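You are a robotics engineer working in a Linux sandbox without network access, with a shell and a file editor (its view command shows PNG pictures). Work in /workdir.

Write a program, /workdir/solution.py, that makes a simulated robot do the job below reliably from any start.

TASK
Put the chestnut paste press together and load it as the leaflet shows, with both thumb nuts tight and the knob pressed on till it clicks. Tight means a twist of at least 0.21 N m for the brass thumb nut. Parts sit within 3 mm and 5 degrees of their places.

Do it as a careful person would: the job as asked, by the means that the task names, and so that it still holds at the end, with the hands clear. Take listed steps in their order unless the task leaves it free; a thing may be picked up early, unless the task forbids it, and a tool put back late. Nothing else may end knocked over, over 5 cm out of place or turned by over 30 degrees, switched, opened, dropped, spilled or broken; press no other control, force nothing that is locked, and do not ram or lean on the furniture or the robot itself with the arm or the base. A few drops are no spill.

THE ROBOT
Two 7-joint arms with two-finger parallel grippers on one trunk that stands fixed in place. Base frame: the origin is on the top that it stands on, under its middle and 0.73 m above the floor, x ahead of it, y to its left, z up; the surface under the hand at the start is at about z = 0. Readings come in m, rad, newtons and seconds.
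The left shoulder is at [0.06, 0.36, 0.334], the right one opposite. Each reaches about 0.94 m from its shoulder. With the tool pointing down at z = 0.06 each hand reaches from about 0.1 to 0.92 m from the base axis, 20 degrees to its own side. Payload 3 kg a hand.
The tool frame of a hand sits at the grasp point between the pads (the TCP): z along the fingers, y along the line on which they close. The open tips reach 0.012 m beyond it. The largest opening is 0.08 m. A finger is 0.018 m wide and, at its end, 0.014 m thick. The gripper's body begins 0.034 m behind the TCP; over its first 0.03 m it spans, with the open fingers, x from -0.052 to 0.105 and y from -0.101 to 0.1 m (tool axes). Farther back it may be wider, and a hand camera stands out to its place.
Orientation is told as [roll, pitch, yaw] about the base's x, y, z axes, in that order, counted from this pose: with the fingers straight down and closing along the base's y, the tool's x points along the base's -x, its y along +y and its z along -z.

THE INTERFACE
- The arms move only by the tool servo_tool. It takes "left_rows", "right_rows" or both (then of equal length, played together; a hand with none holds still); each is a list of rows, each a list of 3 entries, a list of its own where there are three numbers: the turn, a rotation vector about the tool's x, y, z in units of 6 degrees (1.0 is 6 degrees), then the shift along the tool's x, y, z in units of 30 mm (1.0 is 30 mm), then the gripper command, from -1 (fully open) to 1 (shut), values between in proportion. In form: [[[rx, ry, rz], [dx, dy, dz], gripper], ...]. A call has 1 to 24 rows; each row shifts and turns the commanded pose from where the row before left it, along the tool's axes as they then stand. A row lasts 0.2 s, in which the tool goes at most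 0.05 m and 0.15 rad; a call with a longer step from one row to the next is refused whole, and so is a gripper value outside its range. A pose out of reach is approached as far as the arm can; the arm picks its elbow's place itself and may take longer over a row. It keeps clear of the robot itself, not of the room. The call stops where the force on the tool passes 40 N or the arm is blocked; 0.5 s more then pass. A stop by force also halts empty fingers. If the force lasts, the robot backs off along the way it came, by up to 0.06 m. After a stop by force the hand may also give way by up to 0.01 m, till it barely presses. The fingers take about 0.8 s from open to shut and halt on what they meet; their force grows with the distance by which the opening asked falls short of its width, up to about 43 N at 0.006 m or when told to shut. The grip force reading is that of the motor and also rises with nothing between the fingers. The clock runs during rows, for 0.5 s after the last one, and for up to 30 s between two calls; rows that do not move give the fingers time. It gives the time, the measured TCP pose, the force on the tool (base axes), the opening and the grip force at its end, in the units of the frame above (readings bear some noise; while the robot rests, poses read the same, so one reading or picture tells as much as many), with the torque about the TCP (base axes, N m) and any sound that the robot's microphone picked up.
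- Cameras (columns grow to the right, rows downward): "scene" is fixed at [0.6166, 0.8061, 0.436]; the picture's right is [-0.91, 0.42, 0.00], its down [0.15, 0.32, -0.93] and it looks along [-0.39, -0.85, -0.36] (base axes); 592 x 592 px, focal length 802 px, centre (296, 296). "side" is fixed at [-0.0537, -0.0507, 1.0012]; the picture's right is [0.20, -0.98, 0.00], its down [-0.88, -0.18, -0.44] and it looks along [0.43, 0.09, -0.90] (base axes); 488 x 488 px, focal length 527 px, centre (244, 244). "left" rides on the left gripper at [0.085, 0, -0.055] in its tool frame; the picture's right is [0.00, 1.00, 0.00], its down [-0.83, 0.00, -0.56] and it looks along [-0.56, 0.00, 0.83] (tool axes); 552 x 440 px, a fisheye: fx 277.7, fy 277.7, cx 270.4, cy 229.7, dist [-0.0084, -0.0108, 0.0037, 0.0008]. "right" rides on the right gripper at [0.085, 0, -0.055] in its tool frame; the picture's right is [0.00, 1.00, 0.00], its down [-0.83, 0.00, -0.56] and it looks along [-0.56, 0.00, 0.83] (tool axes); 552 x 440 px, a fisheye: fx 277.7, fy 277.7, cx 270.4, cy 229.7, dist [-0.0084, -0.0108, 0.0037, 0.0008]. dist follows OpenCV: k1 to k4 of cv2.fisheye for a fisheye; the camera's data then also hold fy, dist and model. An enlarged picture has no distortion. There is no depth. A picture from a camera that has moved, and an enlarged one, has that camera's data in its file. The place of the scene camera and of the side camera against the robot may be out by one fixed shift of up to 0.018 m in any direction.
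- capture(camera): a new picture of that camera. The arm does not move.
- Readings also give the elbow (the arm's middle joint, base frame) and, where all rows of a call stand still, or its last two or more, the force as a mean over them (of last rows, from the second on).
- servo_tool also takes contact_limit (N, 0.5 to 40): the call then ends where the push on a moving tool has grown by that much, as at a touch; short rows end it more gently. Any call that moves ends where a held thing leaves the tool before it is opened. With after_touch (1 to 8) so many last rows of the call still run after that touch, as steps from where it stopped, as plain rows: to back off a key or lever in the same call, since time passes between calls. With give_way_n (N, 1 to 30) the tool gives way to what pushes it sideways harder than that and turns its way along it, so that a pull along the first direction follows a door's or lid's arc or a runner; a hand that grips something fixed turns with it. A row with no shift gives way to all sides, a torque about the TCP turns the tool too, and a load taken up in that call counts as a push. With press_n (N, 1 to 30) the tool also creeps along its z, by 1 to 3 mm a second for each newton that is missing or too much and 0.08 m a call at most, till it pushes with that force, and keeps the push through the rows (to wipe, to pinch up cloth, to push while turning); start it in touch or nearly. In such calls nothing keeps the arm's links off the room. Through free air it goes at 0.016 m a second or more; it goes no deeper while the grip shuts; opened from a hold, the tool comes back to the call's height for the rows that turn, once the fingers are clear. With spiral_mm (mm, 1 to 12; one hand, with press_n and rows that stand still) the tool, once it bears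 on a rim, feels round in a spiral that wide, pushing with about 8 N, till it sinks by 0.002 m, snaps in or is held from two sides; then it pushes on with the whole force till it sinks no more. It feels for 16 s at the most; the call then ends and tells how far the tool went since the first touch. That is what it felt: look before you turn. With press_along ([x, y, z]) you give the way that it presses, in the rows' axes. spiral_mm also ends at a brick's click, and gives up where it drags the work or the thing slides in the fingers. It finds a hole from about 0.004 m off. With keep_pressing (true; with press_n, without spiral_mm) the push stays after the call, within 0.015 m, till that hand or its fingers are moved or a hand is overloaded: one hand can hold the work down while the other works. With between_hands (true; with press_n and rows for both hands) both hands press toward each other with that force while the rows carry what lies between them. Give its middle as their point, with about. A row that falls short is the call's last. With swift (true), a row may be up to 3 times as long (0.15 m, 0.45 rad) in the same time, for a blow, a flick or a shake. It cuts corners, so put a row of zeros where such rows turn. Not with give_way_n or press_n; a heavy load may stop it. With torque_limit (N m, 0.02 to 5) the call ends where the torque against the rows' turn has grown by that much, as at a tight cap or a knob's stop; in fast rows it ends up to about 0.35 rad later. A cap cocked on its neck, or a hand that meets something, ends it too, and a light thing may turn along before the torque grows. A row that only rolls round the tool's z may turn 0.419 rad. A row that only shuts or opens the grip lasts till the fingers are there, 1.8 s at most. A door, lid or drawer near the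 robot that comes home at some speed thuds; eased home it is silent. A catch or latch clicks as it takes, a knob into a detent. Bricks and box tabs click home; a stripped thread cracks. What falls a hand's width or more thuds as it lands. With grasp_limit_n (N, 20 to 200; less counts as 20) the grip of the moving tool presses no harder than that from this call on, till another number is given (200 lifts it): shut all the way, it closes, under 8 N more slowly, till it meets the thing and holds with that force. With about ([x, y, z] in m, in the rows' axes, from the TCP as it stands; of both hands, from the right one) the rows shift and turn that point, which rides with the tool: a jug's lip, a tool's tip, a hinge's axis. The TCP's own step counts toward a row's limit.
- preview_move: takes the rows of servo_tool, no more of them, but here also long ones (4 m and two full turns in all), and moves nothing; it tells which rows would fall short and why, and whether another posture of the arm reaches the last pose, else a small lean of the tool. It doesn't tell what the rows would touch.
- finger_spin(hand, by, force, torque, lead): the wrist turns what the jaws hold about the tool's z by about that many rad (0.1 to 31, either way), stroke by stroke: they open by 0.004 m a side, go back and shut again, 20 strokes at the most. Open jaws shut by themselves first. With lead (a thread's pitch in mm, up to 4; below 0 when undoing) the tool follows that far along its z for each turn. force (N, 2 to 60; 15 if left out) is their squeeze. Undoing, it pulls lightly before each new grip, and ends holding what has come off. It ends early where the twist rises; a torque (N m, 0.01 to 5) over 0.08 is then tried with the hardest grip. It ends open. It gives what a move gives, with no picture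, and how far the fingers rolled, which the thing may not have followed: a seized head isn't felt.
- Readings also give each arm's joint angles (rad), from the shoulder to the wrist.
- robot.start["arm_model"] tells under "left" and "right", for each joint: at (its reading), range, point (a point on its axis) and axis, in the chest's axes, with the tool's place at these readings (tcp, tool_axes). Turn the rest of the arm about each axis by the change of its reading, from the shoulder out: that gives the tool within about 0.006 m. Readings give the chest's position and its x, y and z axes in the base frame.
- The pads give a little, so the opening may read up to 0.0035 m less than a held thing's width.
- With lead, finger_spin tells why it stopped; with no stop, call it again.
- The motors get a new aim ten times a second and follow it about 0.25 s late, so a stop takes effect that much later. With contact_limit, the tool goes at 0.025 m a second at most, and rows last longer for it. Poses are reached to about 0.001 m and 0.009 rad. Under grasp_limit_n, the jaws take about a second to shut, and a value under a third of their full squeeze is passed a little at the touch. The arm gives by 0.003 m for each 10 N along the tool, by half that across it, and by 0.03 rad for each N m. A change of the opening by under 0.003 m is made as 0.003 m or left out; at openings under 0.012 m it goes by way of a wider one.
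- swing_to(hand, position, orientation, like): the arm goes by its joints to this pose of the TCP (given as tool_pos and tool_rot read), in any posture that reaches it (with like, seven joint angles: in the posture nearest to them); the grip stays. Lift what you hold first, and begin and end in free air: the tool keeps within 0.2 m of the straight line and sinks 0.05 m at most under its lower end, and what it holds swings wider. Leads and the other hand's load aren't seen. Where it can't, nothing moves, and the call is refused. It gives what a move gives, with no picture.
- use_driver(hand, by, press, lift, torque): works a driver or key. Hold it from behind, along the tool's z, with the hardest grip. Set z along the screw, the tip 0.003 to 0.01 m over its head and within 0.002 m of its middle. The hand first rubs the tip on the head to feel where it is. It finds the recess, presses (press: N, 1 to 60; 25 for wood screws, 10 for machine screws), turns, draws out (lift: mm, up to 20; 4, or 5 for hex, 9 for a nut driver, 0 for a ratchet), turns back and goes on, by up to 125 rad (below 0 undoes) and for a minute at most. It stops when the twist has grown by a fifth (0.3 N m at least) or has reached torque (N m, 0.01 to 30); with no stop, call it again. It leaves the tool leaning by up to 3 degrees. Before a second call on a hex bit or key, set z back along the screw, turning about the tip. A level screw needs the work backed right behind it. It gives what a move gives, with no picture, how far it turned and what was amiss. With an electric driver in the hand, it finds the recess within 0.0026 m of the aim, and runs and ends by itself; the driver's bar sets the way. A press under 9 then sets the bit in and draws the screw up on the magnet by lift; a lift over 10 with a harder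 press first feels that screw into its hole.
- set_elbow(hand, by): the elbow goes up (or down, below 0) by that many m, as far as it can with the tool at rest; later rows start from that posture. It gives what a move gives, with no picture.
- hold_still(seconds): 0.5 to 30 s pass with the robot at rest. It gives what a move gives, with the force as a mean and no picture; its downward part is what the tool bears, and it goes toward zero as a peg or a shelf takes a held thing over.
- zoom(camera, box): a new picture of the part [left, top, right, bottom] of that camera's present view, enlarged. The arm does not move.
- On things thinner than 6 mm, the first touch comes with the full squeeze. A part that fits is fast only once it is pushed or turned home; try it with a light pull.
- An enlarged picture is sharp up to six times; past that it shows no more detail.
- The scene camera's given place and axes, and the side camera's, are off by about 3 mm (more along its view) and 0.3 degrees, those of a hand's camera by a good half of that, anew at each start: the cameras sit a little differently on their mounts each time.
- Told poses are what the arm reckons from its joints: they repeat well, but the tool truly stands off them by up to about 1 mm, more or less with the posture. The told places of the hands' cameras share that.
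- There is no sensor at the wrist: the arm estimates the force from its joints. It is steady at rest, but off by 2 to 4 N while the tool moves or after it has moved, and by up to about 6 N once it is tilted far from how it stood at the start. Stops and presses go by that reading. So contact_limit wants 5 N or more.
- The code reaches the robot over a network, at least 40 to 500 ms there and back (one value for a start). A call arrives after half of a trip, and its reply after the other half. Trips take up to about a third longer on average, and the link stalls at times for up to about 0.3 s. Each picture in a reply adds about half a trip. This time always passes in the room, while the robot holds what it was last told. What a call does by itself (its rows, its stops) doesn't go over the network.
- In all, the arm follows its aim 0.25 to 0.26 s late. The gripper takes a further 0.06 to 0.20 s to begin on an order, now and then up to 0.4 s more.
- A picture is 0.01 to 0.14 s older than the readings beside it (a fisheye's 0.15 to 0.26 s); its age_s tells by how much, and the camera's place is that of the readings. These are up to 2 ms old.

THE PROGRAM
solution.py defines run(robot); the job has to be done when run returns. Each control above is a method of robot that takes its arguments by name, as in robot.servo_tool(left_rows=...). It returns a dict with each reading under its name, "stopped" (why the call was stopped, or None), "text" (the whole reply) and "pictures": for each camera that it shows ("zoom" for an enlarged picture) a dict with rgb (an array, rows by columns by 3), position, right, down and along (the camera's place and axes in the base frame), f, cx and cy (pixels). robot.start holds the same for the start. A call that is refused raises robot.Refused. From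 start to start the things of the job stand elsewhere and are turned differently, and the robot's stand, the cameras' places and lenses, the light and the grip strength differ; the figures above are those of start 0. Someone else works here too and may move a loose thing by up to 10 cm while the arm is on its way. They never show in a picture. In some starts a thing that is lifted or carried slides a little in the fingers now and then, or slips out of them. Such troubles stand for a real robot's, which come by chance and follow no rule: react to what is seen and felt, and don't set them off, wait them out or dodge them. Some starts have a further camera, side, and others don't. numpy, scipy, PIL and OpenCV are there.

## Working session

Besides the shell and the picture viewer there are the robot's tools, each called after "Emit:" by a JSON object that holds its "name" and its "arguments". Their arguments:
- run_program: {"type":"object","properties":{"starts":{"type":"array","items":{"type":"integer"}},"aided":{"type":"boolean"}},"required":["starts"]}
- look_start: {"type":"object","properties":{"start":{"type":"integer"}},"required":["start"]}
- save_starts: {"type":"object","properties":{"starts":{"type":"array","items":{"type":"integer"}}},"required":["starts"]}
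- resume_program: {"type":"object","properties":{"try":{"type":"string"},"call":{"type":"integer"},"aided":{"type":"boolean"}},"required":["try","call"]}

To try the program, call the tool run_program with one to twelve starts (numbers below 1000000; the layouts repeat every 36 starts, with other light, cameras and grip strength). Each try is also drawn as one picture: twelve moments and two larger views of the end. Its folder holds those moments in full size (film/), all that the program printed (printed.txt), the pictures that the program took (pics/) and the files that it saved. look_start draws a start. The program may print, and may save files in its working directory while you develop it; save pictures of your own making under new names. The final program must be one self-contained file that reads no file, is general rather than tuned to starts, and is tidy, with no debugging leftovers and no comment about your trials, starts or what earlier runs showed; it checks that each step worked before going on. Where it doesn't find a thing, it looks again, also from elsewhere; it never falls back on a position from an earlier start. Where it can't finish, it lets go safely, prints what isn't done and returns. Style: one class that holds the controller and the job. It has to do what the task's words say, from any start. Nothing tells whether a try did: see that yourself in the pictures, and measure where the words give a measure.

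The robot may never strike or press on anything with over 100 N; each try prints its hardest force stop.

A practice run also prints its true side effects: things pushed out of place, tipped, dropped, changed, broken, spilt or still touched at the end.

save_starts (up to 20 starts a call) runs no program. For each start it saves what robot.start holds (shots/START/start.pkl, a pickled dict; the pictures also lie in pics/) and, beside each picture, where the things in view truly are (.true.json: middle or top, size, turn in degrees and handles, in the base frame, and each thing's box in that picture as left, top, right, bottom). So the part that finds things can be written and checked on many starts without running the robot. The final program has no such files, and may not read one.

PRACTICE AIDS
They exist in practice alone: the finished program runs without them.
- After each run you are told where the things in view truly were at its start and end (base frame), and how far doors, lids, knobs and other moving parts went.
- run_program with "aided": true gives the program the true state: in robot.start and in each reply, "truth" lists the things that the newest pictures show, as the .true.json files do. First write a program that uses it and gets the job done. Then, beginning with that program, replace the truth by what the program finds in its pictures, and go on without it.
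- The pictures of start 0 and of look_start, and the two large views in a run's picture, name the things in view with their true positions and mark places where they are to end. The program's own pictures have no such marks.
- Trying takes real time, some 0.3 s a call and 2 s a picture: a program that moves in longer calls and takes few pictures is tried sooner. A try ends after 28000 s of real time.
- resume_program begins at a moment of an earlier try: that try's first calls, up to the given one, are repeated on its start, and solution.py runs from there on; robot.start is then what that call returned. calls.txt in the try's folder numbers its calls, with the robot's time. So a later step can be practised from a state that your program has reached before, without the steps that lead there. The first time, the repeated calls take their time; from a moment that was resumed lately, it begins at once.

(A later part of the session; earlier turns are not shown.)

```bash
cd /workdir && ls && wc -l src/*.py && cat dev/build.sh && cat dev/trace.py && cat src/h_job.py
```

```text
dev
pics
runs
shots
solution.py
src
start0
   96 src/a_geom.py
   99 src/b_kin.py
  140 src/c_parts.py
   86 src/d_room.py
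  250 src/e_vision.py
  159 src/f_find.py
  109 src/g_plan.py
  590 src/h_job.py
 1529 total
#!/bin/bash
cd /workdir
if [ "$1" = final ]; then cat src/*.py > solution.py; else cat src/*.py dev/trace.py > solution.py; fi
if [ -n "$2" ]; then sed -i "s#^RESUME=None#RESUME='$2'#" solution.py; fi
python3 -c "compile(open('solution.py').read(),'s','exec')"


# ======================= development tracer =======================
import pickle as _pk, time as _tm, os as _os, sys as _sys
np.set_printoptions(suppress=True, precision=1, linewidth=200)
_NAMES={'press base':'base','catch cup':'cup','barrel shelf':'shelf','perforated die':'die','red seal ring':'ring','clear barrel':'barrel','chestnut paste roll':'paste','piston':'piston','long sleeve':'sleeve','top bar':'bar','guide bush':'bush','brass thumb nut':'nut','round knob':'knob'}
class _Rec:
    def __init__(s,robot,n=0):
        s.r=robot;s.Refused=robot.Refused;s.start=robot.start;s.n=n;s.truth=[];s.f=open('replies.pkl','wb') if not hasattr(robot,'offline') else None;s.keep('start',{},robot.start)
    def keep(s,name,kw,r):
        if isinstance(r,dict) and r.get('pictures'):s.truth=r.get('truth') or []
        if s.f:
            if isinstance(r,dict):
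                r={k:v for k,v in r.items() if k!='arm_model'}
                r['pictures']={k:{**p,'rgb':cv2.imencode('.png',p['rgb'])[1]} for k,p in (r.get('pictures') or {}).items()}
            _pk.dump((name,kw,r),s.f);s.f.flush()
    def __getattr__(s,name):
        def call(**kw):
            try:r=getattr(s.r,name)(**kw)
            except s.Refused as e:s.keep(name,kw,str(e));print('   REFUSED',name,str(e)[:200]);raise
            s.n+=1;s.keep(name,kw,r);return r
        return call
class Traced(Job):
    def say(s,*a): print(f"#{s.robot.n} {s.readings['t']:.0f}s",*a,flush=True)
    def true(s,body):
        c=apply(body.pose,(0,0,SHAPES[body.kind].height/2));T=[t for t in s.robot.truth if _NAMES.get(t['name'])==body.kind]
        if not T:return None,None
        t=min(T,key=lambda t:norm(np.array(t['centre'])*1000-c));return c-np.array(t['centre'])*1000,t
    def err(s,body):
        e,t=s.true(body)
        if e is None:return ''
        y=f" dyaw {(yaw_of(body.pose)/DEG-t['yaw']+90)%180-90:.1f}" if SHAPES[body.kind].slab else ''
        return f"ERR {body.kind} {e@s.pose()[:3,:3]*(1,1,-1)} lean {lean_of(body.pose)/DEG:.1f}/{t['tilt']}{y}"
    def command(s,name,**kw):
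        try:return super().command(name,**kw)
        finally:
            r=s.readings;f=_sys._getframe(1);names=[]
            while f and f.f_code.co_name not in('carry_out','run'):
                if f.f_code.co_name not in('play','<genexpr>','glide','lift','command'):names.append(f.f_code.co_name)
                f=f.f_back
            names=[n for i,n in enumerate(names) if n not in names[:i]]
            s.say('  .',s.hand[0],'<'.join(names[:2]),s.pose()[:3,3],f"u={s.underside():.1f}" if s.load else '',f"w={s.opening():.1f}",'F',np.array(r[s.hand+'_contact_force']),f"tq {r[s.hand+'_wrist_torque'][2]}" if 'roll' in names else '',('STOP '+r['stopped'][r['stopped'].find(':')+1:][:60]) if r['stopped'] else '',('HEARD '+str(r['heard'])) if r.get('heard') else '')
    def survey(s):
        t=_tm.process_time();super().survey()
        s.say('SURVEY cpu %.0f'%(_tm.process_time()-t),'base',s.press[0].pose[:2,3],round(yaw_of(s.press[0].pose)/DEG),' '.join(f"{p.kind}({p.pose[0,3]:.0f},{p.pose[1,3]:.0f},{p.pose[2,3]:.0f}):{p.likeness:.2f}" for p in s.loose))
    def plan(s,step,part):
        t=_tm.process_time();p=super().plan(step,part)
        s.say('PLAN',step.kind,'cost %.1f'%p.cost,'' if p.cost==np.inf else f"{p.pick.hand} tilt {lean_of(p.pick.tool@frame(rotation=FINGERS_DOWN))/DEG:.0f} pick {p.pick.cost:.1f} put {p.put.cost:.1f} {'' if p.final else 'RELAY'+str(p.put.stance[:2,3])}",'cpu %.0f'%(_tm.process_time()-t));return p
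    def carry_out(s,step):
        s.say('=====',step.kind);return super().carry_out(step)
    def look_at(s,points):
        s.last=super().look_at(points);return s.last
    def sight_part(s,part):
        p0=part.pose.copy()
        try:super().sight_part(part)
        finally:s.say('PART',part.kind,'moved',part.pose[:3,3]-p0[:3,3],'like %.2f'%likeness([s.last],part,s.loose+s.press),s.err(part))
    def sight_load(s,view,others):
        g=s.load.grasp.copy();s.held=Record(kind=s.load.part.kind,pose=view.tool@inverse(g));before=s.err(s.held)
        try:s.held=super().sight_load(view,others);return s.held
        finally:s.say('LOAD',s.held.kind,'change',(inverse(s.load.grasp)-inverse(g))[:3,3],turn_between(g,s.load.grasp)/DEG,'sup %.2f'%support(view,[s.held],others),s.err(s.held),'| prior',before[4:])
    def sight_press(s,points,reach):
        p0=s.press[0].pose.copy()
        try:super().sight_press(points,reach)
        finally:
            g=next(p for p in s.press if p.kind==s.load.step.gates[0][0]);a,b=s.true(s.held)[0],s.true(g)[0]
            s.say('PRESS',reach,'moved',s.press[0].pose[:3,3]-p0[:3,3],'%.1f'%((yaw_of(s.press[0].pose)-yaw_of(p0))/DEG),'sup %.2f'%support(s.last,s.press,[s.held]),s.err(g),'' if a is None or b is None else f"REL {(a-b)@s.pose()[:3,:3]}")
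    def check_seat(s,step,part):
        try:ok=None;ok=super().check_seat(step,part);return ok
        finally:s.say('SEAT',step.kind,ok,'sup %.2f'%support(s.last,[part],[p for p in s.press if p is not part]),s.seen,s.err(part))
    seen=''
    def level_press(s):
        p=s.press[-1];s.seen=f"z {p.pose[2,3]:.1f} lean {lean_of(p.pose)/DEG:.1f}";super().level_press()
RESUME=None
def run(robot):
    if RESUME:
        n,state=_pk.load(open(RESUME,'rb'));job=Traced.__new__(Traced);job.__dict__.update(state);job.robot=_Rec(robot,n);job.readings=robot.start
        job.to_do=LEAFLET[len(LEAFLET)-len(job.to_do):];job.get_ready=lambda:None;real=job.survey,job.free_hand
        def first():job.survey,job.free_hand=real
        job.free_hand=lambda:None;job.survey=first
    else:job=Traced(_Rec(robot))
    job.run();job.say('END cpu %.0f'%_tm.process_time())


# ----------------------------------------------------------------------------------------------
# The job
# ----------------------------------------------------------------------------------------------

# Where each hand camera looks at the table from (x, y, yaw), first and when that isn't enough.
STATIONS = [{"left": [(360, 520, 0), (450, 180, 0), (220, 140, 0)],
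             "right": [(360, -480, 0), (450, -180, 0), (220, -140, 0)]},
            {"left": [(260, 680, -40), (470, 380, -60), (380, 60, -30)],
             "right": [(260, -640, 40), (470, -380, 60), (380, -60, 30)]}]
SEARCH_ORDER = ["shelf", "bar", "ring", "die", "paste", "bush", "nut", "knob", "piston", "sleeve", "cup", "barrel"]
GENTLY_GRIPPED = ("cup", "ring", "barrel")
PASTE_OPENING = 33.5
PITCH = 1.5
NUDGES = [[(0, 0, 0)], [(0, 0, 0), *circle(1.3, count=4)], [(0, 0, 0), *circle(2.2, count=6)]]
ATTEMPTS = 6


class Job:
    """Drives the robot through the leaflet. A move that goes wrong raises RuntimeError."""

    def __init__(self, robot):
        self.robot = robot
        self.readings = robot.start
        self.asked = {hand: self.opening(hand) for hand in SIDES}
        self.fisheyes = {hand: lens_of(robot.start["pictures"][hand]) for hand in SIDES}
        self.told_mounts = {hand: inverse(self.pose(hand)) @ told_eye(robot.start["pictures"][hand])
                            for hand in SIDES}
        self.mounts = {}
        self.room = Record(heights=np.zeros(MAP_SIZE, np.float32))
        self.loose = []
        self.press = []
        self.to_do = list(LEAFLET)
        self.hand = "left"
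        self.load = None
        self.clicked = False
        self.doubted = []
        self.shunned = []

    # Readings and plain moves of the working hand

    def pose(self, hand=None):
        hand = hand or self.hand
        axes = Rotation.from_euler("xyz", self.readings[hand + "_tool_rot"]).as_matrix() @ FINGERS_DOWN
        return frame(1000 * np.array(self.readings[hand + "_tool_pos"]), axes)

    def opening(self, hand=None):
        return 1000 * self.readings[(hand or self.hand) + "_opening"]

    def joints(self, hand=None):
        return np.array(self.readings[(hand or self.hand) + "_joint angles"])

    def command(self, name, **arguments):
        """Tells whether the call ended at a touch or a twist that it was asked to feel for."""
        self.readings = getattr(self.robot, name)(**arguments)
        self.clicked |= "snap" in str(self.readings.get("heard"))
        stopped = self.readings["stopped"]
        if stopped and "asked" not in stopped:
            raise RuntimeError(stopped)
        if self.load and self.opening() < self.load.opening - 3:
            raise RuntimeError(f"the {self.load.part.kind} has left the fingers")
        return bool(stopped)

    def play(self, rows, **options):
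        """Plays rows, each a turn and a shift in the tool's axes."""
        grip = float(np.clip(1 - self.asked[self.hand] / 40, -1, 1))
        rows = [[(np.array(turn) / (6 * DEG)).tolist(), (np.array(shift) / 30).tolist(), grip] for turn, shift in rows]
        return any(self.command("servo_tool", **{self.hand + "_rows": rows[first:first + 24]}, **options)
                   for first in range(0, len(rows), 24))

    def glide(self, goal, pace, settle=False, **options):
        """Moves the tool straight to a pose, by pace a row."""
        start = self.pose()
        turn, way = turn_between(start, goal), goal[:3, 3] - start[:3, 3]
        count = int(max(norm(way) / pace, norm(turn) / 0.12)) + 1
        rows = [(turn / count, way @ start[:3, :3] @ turned(turn * row / count) / count) for row in range(count)]
        touched = self.play(rows + [np.zeros((2, 3))] * 2 * settle, **options)
        if not touched and norm(self.pose()[:3, 3] - goal[:3, 3]) > 6 + pace / 2:
            raise RuntimeError("the arm fell short of its aim")
        return touched

    def lift(self, height, pace, **options):
        return self.glide(raised(self.pose(), height), pace, **options)

    def grip(self, opening, **options):
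        self.asked[self.hand] = min(opening, 80)
        self.play([np.zeros((2, 3))], **options)

    def skin(self):
        """Points on the hand and its load, in the tool's frame."""
        load = [bounds(Record(kind=self.load.part.kind, pose=inverse(self.load.grasp)), 0)] if self.load else []
        return np.vstack([hand_skin(self.opening())[::2], *load])

    def maps(self, hand, angle=None, without=None):
        """What one hand has to keep clear of, with the other arm waiting at an angle."""
        heights = self.room.heights.copy()
        stamp_idle_arm(heights, OTHER[hand], angle or self.joints(OTHER[hand])[0])
        for part in self.loose + self.press:
            if part is not without:
                stamp_part(heights, part.kind, part.pose)
        return maps_of(heights)

    def swing(self, goal):
        for joints in route(self.maps(self.hand), self.hand, self.joints(), goal, self.skin()):
            pose = forward(self.hand, joints)[0]
            self.command("swing_to", hand=self.hand, position=(pose[:3, 3] / 1000).tolist(), like=joints.tolist(),
                         orientation=Rotation.from_matrix(pose[:3, :3] @ FINGERS_DOWN).as_euler("xyz").tolist())

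    def rise(self):
        """Takes the hand and its load straight up, slowly at first, until they clear everything."""
        height = TALLEST - FINGER_TIP - apply(self.pose(), self.skin())[:, 2].min()
        if height > 2:
            slow, tool = min(height, 32), self.pose()
            up = tool[2, :3]
            count = int((height - slow) / 30) + 1
            self.play([((0, 0, 0), up * slow / 4)] * 4 + [((0, 0, 0), up * (height - slow) / count)] * count)

    def use(self, hand, angle=PARKED[0]):
        """Makes one hand the working one; the other arm goes to wait at an angle."""
        self.hand, waiting = OTHER[hand], np.r_[angle, PARKED[1:]]
        if abs((self.joints() - waiting) / (1, 3, 3, 3, 3, 3, 3)).max() > 0.15:
            self.swing(waiting)
        self.hand = hand

    # Looking

    def view(self, picture):
        view = view_of(picture, told_eye(picture) @ inverse(self.told_mounts[self.hand]), self.mounts[self.hand])
        mask_hand(view, self.opening())
        return view

    def zoom(self, middle, half):
        """An enlarged picture of a part of the hand camera's view."""
        middle = np.clip(middle, half, self.fisheyes[self.hand].size - half)
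        box = np.r_[middle - half, middle + half].astype(float)
        return self.robot.zoom(camera=self.hand, box=box.tolist())["pictures"]["zoom"]

    def look_at(self, points):
        eye = self.pose() @ self.mounts[self.hand]
        pixels = through(self.fisheyes[self.hand], apply(inverse(eye), points))
        low, high = pixels.min(0), pixels.max(0)
        return self.view(self.zoom((low + high) / 2, np.clip(max(high - low) / 2, 48, 170)))

    def set_camera_right(self):
        told = self.told_mounts[self.hand]
        picture = self.zoom(self.fisheyes[self.hand].centre + (0, 105), np.array([160, 65]))
        self.mounts[self.hand] = shifted(told, -mount_error(view_of(picture, told_eye(picture) @ inverse(told), told)))

    def survey(self):
        """Maps the table and finds the base and the parts that are still to be fitted."""
        wide, close = [], []
        for stations in STATIONS:
            for hand in sorted(SIDES, key=lambda hand: hand != self.hand):
                self.use(hand)
                self.grip(80)
                for x, y, yaw in stations[hand]:
                    axes = tool_axes(yaw * DEG, 22 * DEG)
                    tool = frame((x, y, 450) - axes @ self.told_mounts[hand][:3, 3], axes)
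                    self.swing(easiest_posture(hand, tool)[0])
                    self.play([np.zeros((2, 3))])
                    if hand not in self.mounts:
                        self.set_camera_right()
                    wide.append(self.view(self.robot.capture(camera=hand)["pictures"][hand]))
                    close.append(self.view(self.zoom(self.fisheyes[hand].centre - (0, 60), 150)))
            self.room = room_of(wide)
            for view in close:
                mask_leaflets(view, self.room)
            if self.find_base(close) and self.find_parts(close):
                break
        if not self.press:
            raise RuntimeError("the base is not to be seen")
        for part in self.press[:1] + self.loose:
            take_out(self.room, part)

    def choose(self, views, kind, allowed):
        """The likeliest part of a kind on the allowed cells; None if nothing is like it."""
        found = find(views, kind, allowed)
        for part in found:
            part.likeness *= 0.6 ** sum(doubt.kind == kind and norm(doubt.pose[:2, 3] - part.pose[:2, 3]) < 10
< truncated lines 285-390 >
...      for way in found:
                way.cost += 8 / (np.ptp(free_roll(maps, hand, way.low, skin)) + 0.01) - 1.6
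        return min(found, key=lambda way: way.cost, default=None)

    def free_places(self, part):
        taken = ~self.room.bare
        for other in self.loose + self.press:
            if other is not part:
                taken |= footprint(other, 4)
        return free_places(part.kind, taken)

    def plan(self, step, part):
        """How to take a part and where to bring it: to the press, or else to a place on the table
        from which it can get there."""
        maps = lru_cache(None)(lambda hand, angle: self.maps(hand, angle, part))
        stops = [part.pose, raised(self.seat_of(step), step.short)]

        @lru_cache(None)
        def descent(stop, hand, angle, spot, tilt):
            return self.best_descent(maps(hand, angle), hand, step, stops[stop], grasp_of(step, spot, tilt),
                                     step.width + (8 if stop == 1 else 12), stop == 1 and step.kind == "nut")

        def leg(start, end):
            best = Record(cost=np.inf)
            tilts = TILTS[:1] if end == 1 and step.kind == "nut" else TILTS
            for tilt, hand, spot in product(tilts, SIDES, step.spots):
                angle = waiting_angle(OTHER[hand], [stops[stop] for stop in (start, end) if stop < 2])
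                cost = TILT_COST * abs(tilt) + 0.6 * (hand != self.hand)
                ways = {}
                for stop in sorted((start, end)):
                    ways[stop] = cost < best.cost - 0.6 and descent(stop, hand, angle, spot, tilt)
                    cost += ways[stop].cost if ways[stop] else np.inf
                if cost < best.cost:
                    best = Record(cost=cost, part=part, angle=angle, pick=ways[start], put=ways[end], final=end == 1)
            return best

        best = leg(0, 1)
        if best.cost > 12:
            for place in self.free_places(part)[:90 if SHAPES[part.kind].slab else 12]:
                stops.append(place)
                first = leg(0, len(stops) - 1)
                if first.cost + RELAY_COST < best.cost:
                    first.cost += RELAY_COST + leg(len(stops) - 1, 1).cost
                    best = min(best, first, key=lambda plan: plan.cost)
        return best

    # Handling

    def go_down(self, tool, slowly_from):
        """Goes to a pose below, slowly over the last part of the way."""
        if self.pose()[2, 3] > tool[2, 3] + slowly_from + 5:
            self.glide(raised(tool, slowly_from), 30)
        self.glide(tool, 8, settle=True)

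    def take(self, step, part, pick):
        self.grip(step.width + 12)
        self.shunned.append(pick)
        self.swing(pick.high)
        part.pose = pick.stance
        self.go_down(raised(pick.tool, SHAPES[part.kind].height - step.tip + 25), 24)
        self.sight_part(part)
        tool = frame(apply(part.pose, pick.grasp[:3, 3]), spin(2, yaw_of(part.pose)) @ pick.grasp[:3, :3])
        rest = min(LOOKS[part.kind].rests, key=lambda z: abs(z - part.pose[2, 3]))
        if abs(rest - part.pose[2, 3]) < 4:
            tool, part.pose = raised(tool, rest - part.pose[2, 3]), raised(part.pose, rest - part.pose[2, 3])
        self.glide(raised(tool, SHAPES[part.kind].height - step.tip + 5), 5)
        if self.glide(tool, 3, contact_limit=8) and self.pose()[2, 3] > tool[2, 3] + 2.5:
            raise RuntimeError(f"the hand met something on its way to the {part.kind}")
        if part.kind == "paste":
            self.grip(PASTE_OPENING)
            self.asked[self.hand] = self.opening()
        else:
            self.grip(0, grasp_limit_n=20 if part.kind in GENTLY_GRIPPED else 200)
        if not -4.5 < self.opening() - step.width < 2:
            raise RuntimeError(f"the fingers did not close on the {part.kind}")
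        off = inverse(part.pose @ pick.grasp) @ self.pose()
        grasp = pick.grasp @ frame(off[:3, 3] * (1, 0, 1), spin(1, turn_between(np.eye(4), off)[1]))
        self.loose = [other for other in self.loose if other is not part]
        self.load = Record(part=part, step=step, grasp=grasp, opening=self.opening())
        self.shunned.pop()
        self.rise()

    def underside(self):
        return (self.pose() @ inverse(self.load.grasp))[2, 3]

    def lower_to(self, height, pace, force):
        """Lowers the load until its underside is at a height; tells whether it got there."""
        self.lift(height - self.underside(), pace, contact_limit=force)
        return self.underside() < height + 2

    def let_go(self):
        """Opens the fingers and lifts them off the part, which is returned."""
        part, step = self.load.part, self.load.step
        part.pose = self.pose() @ inverse(self.load.grasp)
        self.load = None
        self.grip(step.width + 8)
        self.lift(SHAPES[part.kind].height - step.tip + 15, 5, settle=True)
        return part

    def set_down(self, put):
        """Stands the load on the table."""
        self.swing(put.high)
        self.go_down(raised(put.stance, 40) @ self.load.grasp, 24)
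        held = Record(kind=self.load.part.kind, pose=self.pose() @ inverse(self.load.grasp))
        self.sight_load(self.look_at(bounds(held, 12)), [])
        self.glide(raised(put.stance, 6) @ self.load.grasp, 5, contact_limit=10)
        self.lower_to(-1, 1, 6)
        self.loose.append(self.let_go())
        self.rise()

    def held_seat(self, step, gate):
        """A step's seat, turned as the load is."""
        seat, held = self.seat_of(step, gate), self.pose() @ inverse(self.load.grasp)
        if SHAPES[step.kind].slab:
            return min(alike(step.kind, seat), key=lambda pose: norm(turn_between(held, pose)))
        return upright(seat[:3, 3], yaw_of(held))

    def look_over_seat(self, step):
        """Holds the load where one picture shows both it and what it has to go on or into."""
        form, seat, top = SHAPES[step.kind], self.held_seat(step, 0), step.gates[0][1]
        mouth = Record(kind=step.kind, pose=raised(seat, top - step.seat))
        if form.slab:
            maps, side = self.maps(self.hand), np.sign(step.spots[0][1] * self.load.grasp[1, 3] * step.spots[0][1] + 1e-6)
            asides = [raised(mouth.pose @ frame((0, way * side * 50, 0)), 20) @ self.load.grasp for way in (1, -1, 0)]
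            tool = next((tool for tool in asides if descent_to(maps, self.hand, tool, self.skin(), 0)), asides[-1])
            points = bounds(self.press[0], -10)
        else:
            tool = raised(mouth.pose, 18 + 1.3 * form.radius) @ self.load.grasp
            points = apply(mouth.pose, np.vstack([circle(form.radius + 12), circle(form.radius + 12, -20)]))
        self.go_down(tool, 24)
        self.sight_press(points, 3)

    def pass_gate(self, step, gate, nudges):
        """Leads the load down past one of its gates, trying each nudge in turn."""
        height = step.gates[gate][1]
        seat = self.held_seat(step, gate)
        for nudge in nudges:
            for gap in (12, 6, 3, 1.5):
                if self.underside() > height + gap + 1 or gap < 2:
                    tool = shifted(seat, np.add(nudge, (0, 0, height + gap - step.seat))) @ self.load.grasp
                    self.glide(tool, max(gap / 2, 2), contact_limit=8)
            if self.lower_to(max(height - 6, step.seat + step.short), 1.5, 8):
                return True
            self.lift(height + 5 - self.underside(), 2)
        return False

    def insert(self, step, put):
        self.shunned.append(put)
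        self.swing(put.high)
        self.play([np.zeros((2, 3))])
        self.sight_press(bounds(self.press[0], 0), 8)
        for nudges in NUDGES:
            if clearance(self.maps(self.hand), apply(raised(self.held_seat(step, -1), step.short) @ self.load.grasp,
                                                     hand_skin(step.width + 8)[:len(HAND_SKIN)])) < 0:
                raise RuntimeError(f"the hand has no room with the {step.kind} held like this")
            self.look_over_seat(step)
            if all(self.pass_gate(step, gate, nudges) for gate in range(len(step.gates))) and self.slide_home(step):
                self.shunned.pop()
                return
            self.lift(step.gates[0][1] + 20 - self.underside(), 5)
        raise RuntimeError(f"the {step.kind} does not go in")

    def slide_home(self, step):
        end = step.seat + step.short
        for force in (10, 13, 16):
            if self.underside() < end + 6 or self.lower_to(end + 4, 5, force):
                return self.lower_to(end - 0.5, 1, 6) or self.underside() < end + 3
        return False

    def roll(self, angle, sink=0.0, **options):
        """Turns the tool about its own axis, clockwise from above; returns whether a twist
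        stopped it and how far it got."""
        count, start = int(abs(angle) / 0.35) + 1, self.joints()[6]
        twisted = self.play([((0, 0, angle / count), (0, 0, sink / count))] * count, **options)
        return twisted, SIDES[self.hand] * (self.joints()[6] - start)

    def screw_down(self, step):
        """Turns a nut down its post stroke by stroke, until two strokes running end at a firm twist."""
        load, side = self.load, SIDES[self.hand]
        x, y, floor = (self.held_seat(step, 0) @ load.grasp)[:3, 3]
        first, last = sorted(side * np.array(free_roll(self.maps(self.hand), self.hand, self.joints(),
                                                       hand_skin(step.width + 10))))
        height, total, firm = self.pose()[2, 3], 0, 0
        while total < 65:
            angle = min(last - side * self.joints()[6], 4.2)
            sink = min(angle / (2 * np.pi) * PITCH, self.pose()[2, 3] - floor)
            twisted, angle = self.roll(angle, sink, torque_limit=0.45 if total < 45 else 0.3)
            total += angle
            height = max(floor, height - angle / (2 * np.pi) * PITCH)
            firm = firm + 1 if twisted and height < floor + 1.5 else 0
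            if firm > 1 and angle < 1.5:
                return
            self.load = None
            self.grip(step.width + 10)
            self.roll(max(first, last - (1.5 if firm else 4.2)) - side * self.joints()[6])
            self.glide(frame((x, y, height), tool_axes(yaw_of(self.pose() @ frame(rotation=FINGERS_DOWN)))), 2)
            self.grip(0)
            self.load = load
        raise RuntimeError("the nut does not come tight")

    def press_home(self, step):
        """Pushes the knob with the shut fingers, briefly so as to spare the paste, until it clicks."""
        top = self.seat_of(step)[:3, 3] + (0, 0, SHAPES["knob"].height + step.short)
        axes = self.pose()[:3, :3]
        tool = frame(top - FINGER_TIP * axes[:, 2], axes)
        self.glide(raised(tool, 15), 5)
        self.grip(0)
        for force in (14, 19, 24, 30, 36):
            if not self.clicked:
                self.glide(raised(tool, 3), 3)
                self.play([((0, 0, 0), -5 * axes[2])] * 6 + [((0, 0, 0), 20 * axes[2])], contact_limit=force, after_touch=1)
        self.glide(raised(tool, 20), 5)
        self.grip(60)
        if not self.clicked:
            raise RuntimeError("the knob does not click")

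    def check_seat(self, step, part):
        """Looks whether a part that was let go sits in its place."""
        seat = part.pose = upright(self.seat_of(step)[:3, 3], yaw_of(part.pose))
        view = self.look_at(bounds(part, 15))
        shifts = lattice((2, 2, 14), 0.7) + (0, 0, 11.9)
        part.pose = shifted(seat, best_shift([view], [part], shifts, self.press))
        fit([view], [group([part], (1.5, 1.5, 1.5, 2, 2, 0.5 if SHAPES[part.kind].slab else 0))], self.press)
        off = part.pose[:3, 3] - seat[:3, 3]
        if support(view, [part], self.press) < 0.2:
            raise RuntimeError(f"the {part.kind} is not in its place")
        if norm(off[:2]) > 3 or abs(off[2]) > 3 or lean_of(part.pose) > 5 * DEG:
            self.loose.append(part)
            return False
        self.press.append(part)
        self.level_press()
        return True

    def carry_out(self, step):
        """Takes a step's part one leg further; tells whether it is in its place then."""
        plans = [self.plan(step, part) for part in self.loose if part.kind == step.kind]
        plan = min(plans, key=lambda plan: plan.cost, default=None)
        if not plan:
            raise RuntimeError(f"the {step.kind} is not to be seen")
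        if plan.cost == np.inf:
            raise RuntimeError(f"no hand can bring the {step.kind} to its place")
        self.use(plan.pick.hand, plan.angle)
        self.take(step, plan.part, plan.pick)
        if not plan.final:
            self.set_down(plan.put)
            return False
        self.clicked = False
        self.insert(step, plan.put)
        if step.kind == "nut":
            self.screw_down(step)
        part = self.let_go()
        if step.kind == "knob":
            self.press_home(step)
        done = self.check_seat(step, part)
        self.rise()
        return done

    def free_hand(self):
        """After a trouble: lifts the hand clear and stands what it still holds on the table."""
        if self.load and (self.opening() < self.load.opening - 3 or "left the tool" in str(self.readings["stopped"])):
            self.load = None
        if not self.load:
            self.grip(self.opening() + 8)
        self.rise()
        if self.load:
            load, maps = self.load, self.maps(self.hand)
            ways = (self.best_descent(maps, self.hand, load.step, place, load.grasp, load.step.width + 12)
                    for place in self.free_places(load.part))
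            put = next((way for way in ways if way), None)
            if not put:
                raise RuntimeError(f"there is no free place for the {load.part.kind}")
            self.set_down(put)

    def get_ready(self):
        """Lifts both hands from where they start and parks the one that looks second."""
        for self.hand in SIDES:
            tool = self.pose()
            self.glide(frame((min(tool[0, 3], 560), tool[1, 3], 400), tool[:3, :3]), 30)
        self.use("left")

    def run(self):
        self.get_ready()
        lost, troubles = True, 0
        while self.to_do and troubles < ATTEMPTS:
            try:
                if lost:
                    self.free_hand()
                    self.survey()
                    lost = False
                if self.carry_out(self.to_do[0]):
                    self.to_do.pop(0)
                    troubles = 0
                else:
                    troubles += 0.5
            except (RuntimeError, self.robot.Refused) as trouble:
                print(f"{self.to_do[0].kind}: {trouble}")
                lost, troubles = True, troubles + 1
        if self.to_do:
            self.free_hand()
            print("Not done: " + ", ".join(step.kind for step in self.to_do))
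        self.use(OTHER[self.hand])


def run(robot):
    Job(robot).run()
```

```bash
cd /workdir && sed -n 165,300p src/h_job.py
```

```text
                    close.append(self.view(self.zoom(self.fisheyes[hand].centre - (0, 60), 150)))
            self.room = room_of(wide)
            for view in close:
                mask_leaflets(view, self.room)
            if self.find_base(close) and self.find_parts(close):
                break
        if not self.press:
            raise RuntimeError("the base is not to be seen")
        for part in self.press[:1] + self.loose:
            take_out(self.room, part)

    def choose(self, views, kind, allowed):
        """The likeliest part of a kind on the allowed cells; None if nothing is like it."""
        found = find(views, kind, allowed)
        for part in found:
            part.likeness *= 0.6 ** sum(doubt.kind == kind and norm(doubt.pose[:2, 3] - part.pose[:2, 3]) < 10
                                        for doubt in self.doubted)
        best = max(found, key=lambda part: part.likeness, default=None)
        return best if best and best.likeness > 0.45 * LOOKS[kind].usual else None

    def find_base(self, views):
        covered = cv2.blur(self.room.bare.astype(np.float32), (41, 41)) < 0.8
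        base = self.choose(views, "base", self.room.within & covered)
        if base and len(self.press) < 3:
            self.move_press(base.pose)
        return bool(self.press)

    def move_press(self, pose):
        self.press = self.press or [Record(kind="base", pose=pose)]
        change = min(alike("base", pose), key=lambda pose: norm(turn_between(self.press[0].pose, pose)))
        change = change @ inverse(self.press[0].pose)
        for part in self.press:
            part.pose = change @ part.pose
        self.level_press()

    def level_press(self):
        """Stands each part of the press upright at the height of its seat."""
        base = self.press[0].pose
        level = upright(base[:3, 3] * (1, 1, 0), yaw_of(base)) @ inverse(base)
        for part, seat in zip(self.press, [0] + [step.seat for step in LEAFLET]):
            pose = level @ part.pose
            part.pose = upright((*pose[:2, 3], seat), yaw_of(pose))

    def find_parts(self, views):
        """Tells whether all parts were found beyond doubt."""
        self.loose = []
        for kind in sorted((step.kind for step in self.to_do), key=SEARCH_ORDER.index):
            allowed = self.room.within.copy()
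            for other in self.press[:1] + self.loose:
                allowed &= ~footprint(other, 0.7 * (SHAPES[kind].slab or (0, SHAPES[kind].radius))[1])
            part = self.choose(views, kind, allowed)
            if part:
                self.loose.append(part)
        return sum(part.likeness > 0.65 * LOOKS[part.kind].usual for part in self.loose) == len(self.to_do)

    def sight_part(self, part):
        """Measures where a loose part stands, from close by."""
        others = [other for other in self.loose + self.press if other is not part]
        seen = Record(kind=part.kind, pose=part.pose)
        view = self.look_at(bounds(seen, 10))
        seen.pose = shifted(seen.pose, best_shift([view], [seen], lattice((8, 8, 0), 0.5), others))
        lean = 3 if part.kind == "paste" else 0.3
        fit([view], [group([seen], (3, 3, 2, lean, lean, 2 if SHAPES[part.kind].slab else 0))], others)
        if likeness([view], seen, others) < 0.5 * LOOKS[part.kind].usual:
            self.doubted.append(Record(kind=part.kind, pose=part.pose))
            raise RuntimeError(f"the {part.kind} is not where it was")
        part.pose = seen.pose

    def sight_load(self, view, others):
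        """Measures how the load sits in the fingers."""
        load = self.load
        squeeze = view.tool @ np.diag([1, load.opening / load.step.width if load.part.kind == "paste" else 1, 1, 1])
        kept = Record(kind=load.part.kind, pose=squeeze @ inverse(load.grasp))
        shift = best_shift([view], [kept], lattice((12, 0, 12), 0.6) @ view.tool[:3, :3].T, others)
        slid = Record(kind=kept.kind, pose=shifted(kept.pose, shift))
        for body in (kept, slid):
            fit([view], [group([body], (1.5, 0.7, 1.5, 0.7, 2, 0.7 if SHAPES[body.kind].slab else 0))], others)
            body.support = support(view, [body], others)
        seen = slid if slid.support > 1.1 * kept.support else kept
        if seen.support < 0.2:
            raise RuntimeError(f"the {seen.kind} does not sit right in the fingers")
        held = inverse(squeeze) @ seen.pose
        load.grasp = inverse(frame(held[:3, 3], Rotation.from_matrix(held[:3, :3]).as_matrix()))
        return seen

    def sight_press(self, points, reach):
        """Measures where the press and the load are, in one picture of some points."""
        held = Record(kind=self.load.part.kind, pose=self.pose() @ inverse(self.load.grasp))
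        view = self.look_at(np.vstack([points, bounds(held, 5)]))
        held = self.sight_load(view, self.press)
        shift = best_shift([view], self.press, lattice((reach, reach, 0), reach / 8), [held], reach / 12)
        self.move_press(shifted(self.press[0].pose, shift))
        self.fit_press(view, held)
        if support(view, self.press, [held]) < 0.2:
            raise RuntimeError("the press is not where it was")

    def fit_press(self, view, other):
        play = [group([part], (0.5, 0.5, 0.3, 0, 0, 0.3 if SHAPES[part.kind].slab else 0)) for part in self.press[1:]]
        fit([view], [group(self.press, (2, 2, 1, 0.2, 0.2, 1)), *play], [other])

    # Planning

    def seat_of(self, step, gate=-1):
        """Where a step's part sits when it is in line with one of its gates."""
        kind, height = step.gates[gate]
        guide = next(part.pose for part in self.press if part.kind == kind)
        x, y, _ = apply(guide, (step.at, 0, height - guide[2, 3]))
        return upright((x, y, step.seat), yaw_of(self.press[0].pose))

    def best_descent(self, maps, hand, step, pose, grasp, opening, screw=False):
        """The cheapest descent that brings a grasp to a pose of the part, or to one like it."""
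        skin, found = hand_skin(min(opening, 80)), []
        for stance in alike(step.kind, pose):
            way = descent_to(maps, hand, stance @ grasp, skin, TALLEST + step.tip)
            if way:
                way.stance, way.grasp = stance, grasp
                way.cost += 4 * sum(bad.hand == hand and norm(bad.tool[:3, 3] - way.tool[:3, 3]) < 30
                                    and norm(turn_between(bad.tool, way.tool)) < 0.5 for bad in self.shunned)
                found.append(way)
        if screw:
            found = sorted(found, key=lambda way: way.cost)[:8]
            for way in found:
                way.cost += 8 / (np.ptp(free_roll(maps, hand, way.low, skin)) + 0.01) - 1.6
        return min(found, key=lambda way: way.cost, default=None)

    def free_places(self, part):
        taken = ~self.room.bare
        for other in self.loose + self.press:
            if other is not part:
                taken |= footprint(other, 4)
        return free_places(part.kind, taken)

    def plan(self, step, part):
        """How to take a part and where to bring it: to the press, or else to a place on the table
        from which it can get there."""
        maps = lru_cache(None)(lambda hand, angle: self.maps(hand, angle, part))
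```

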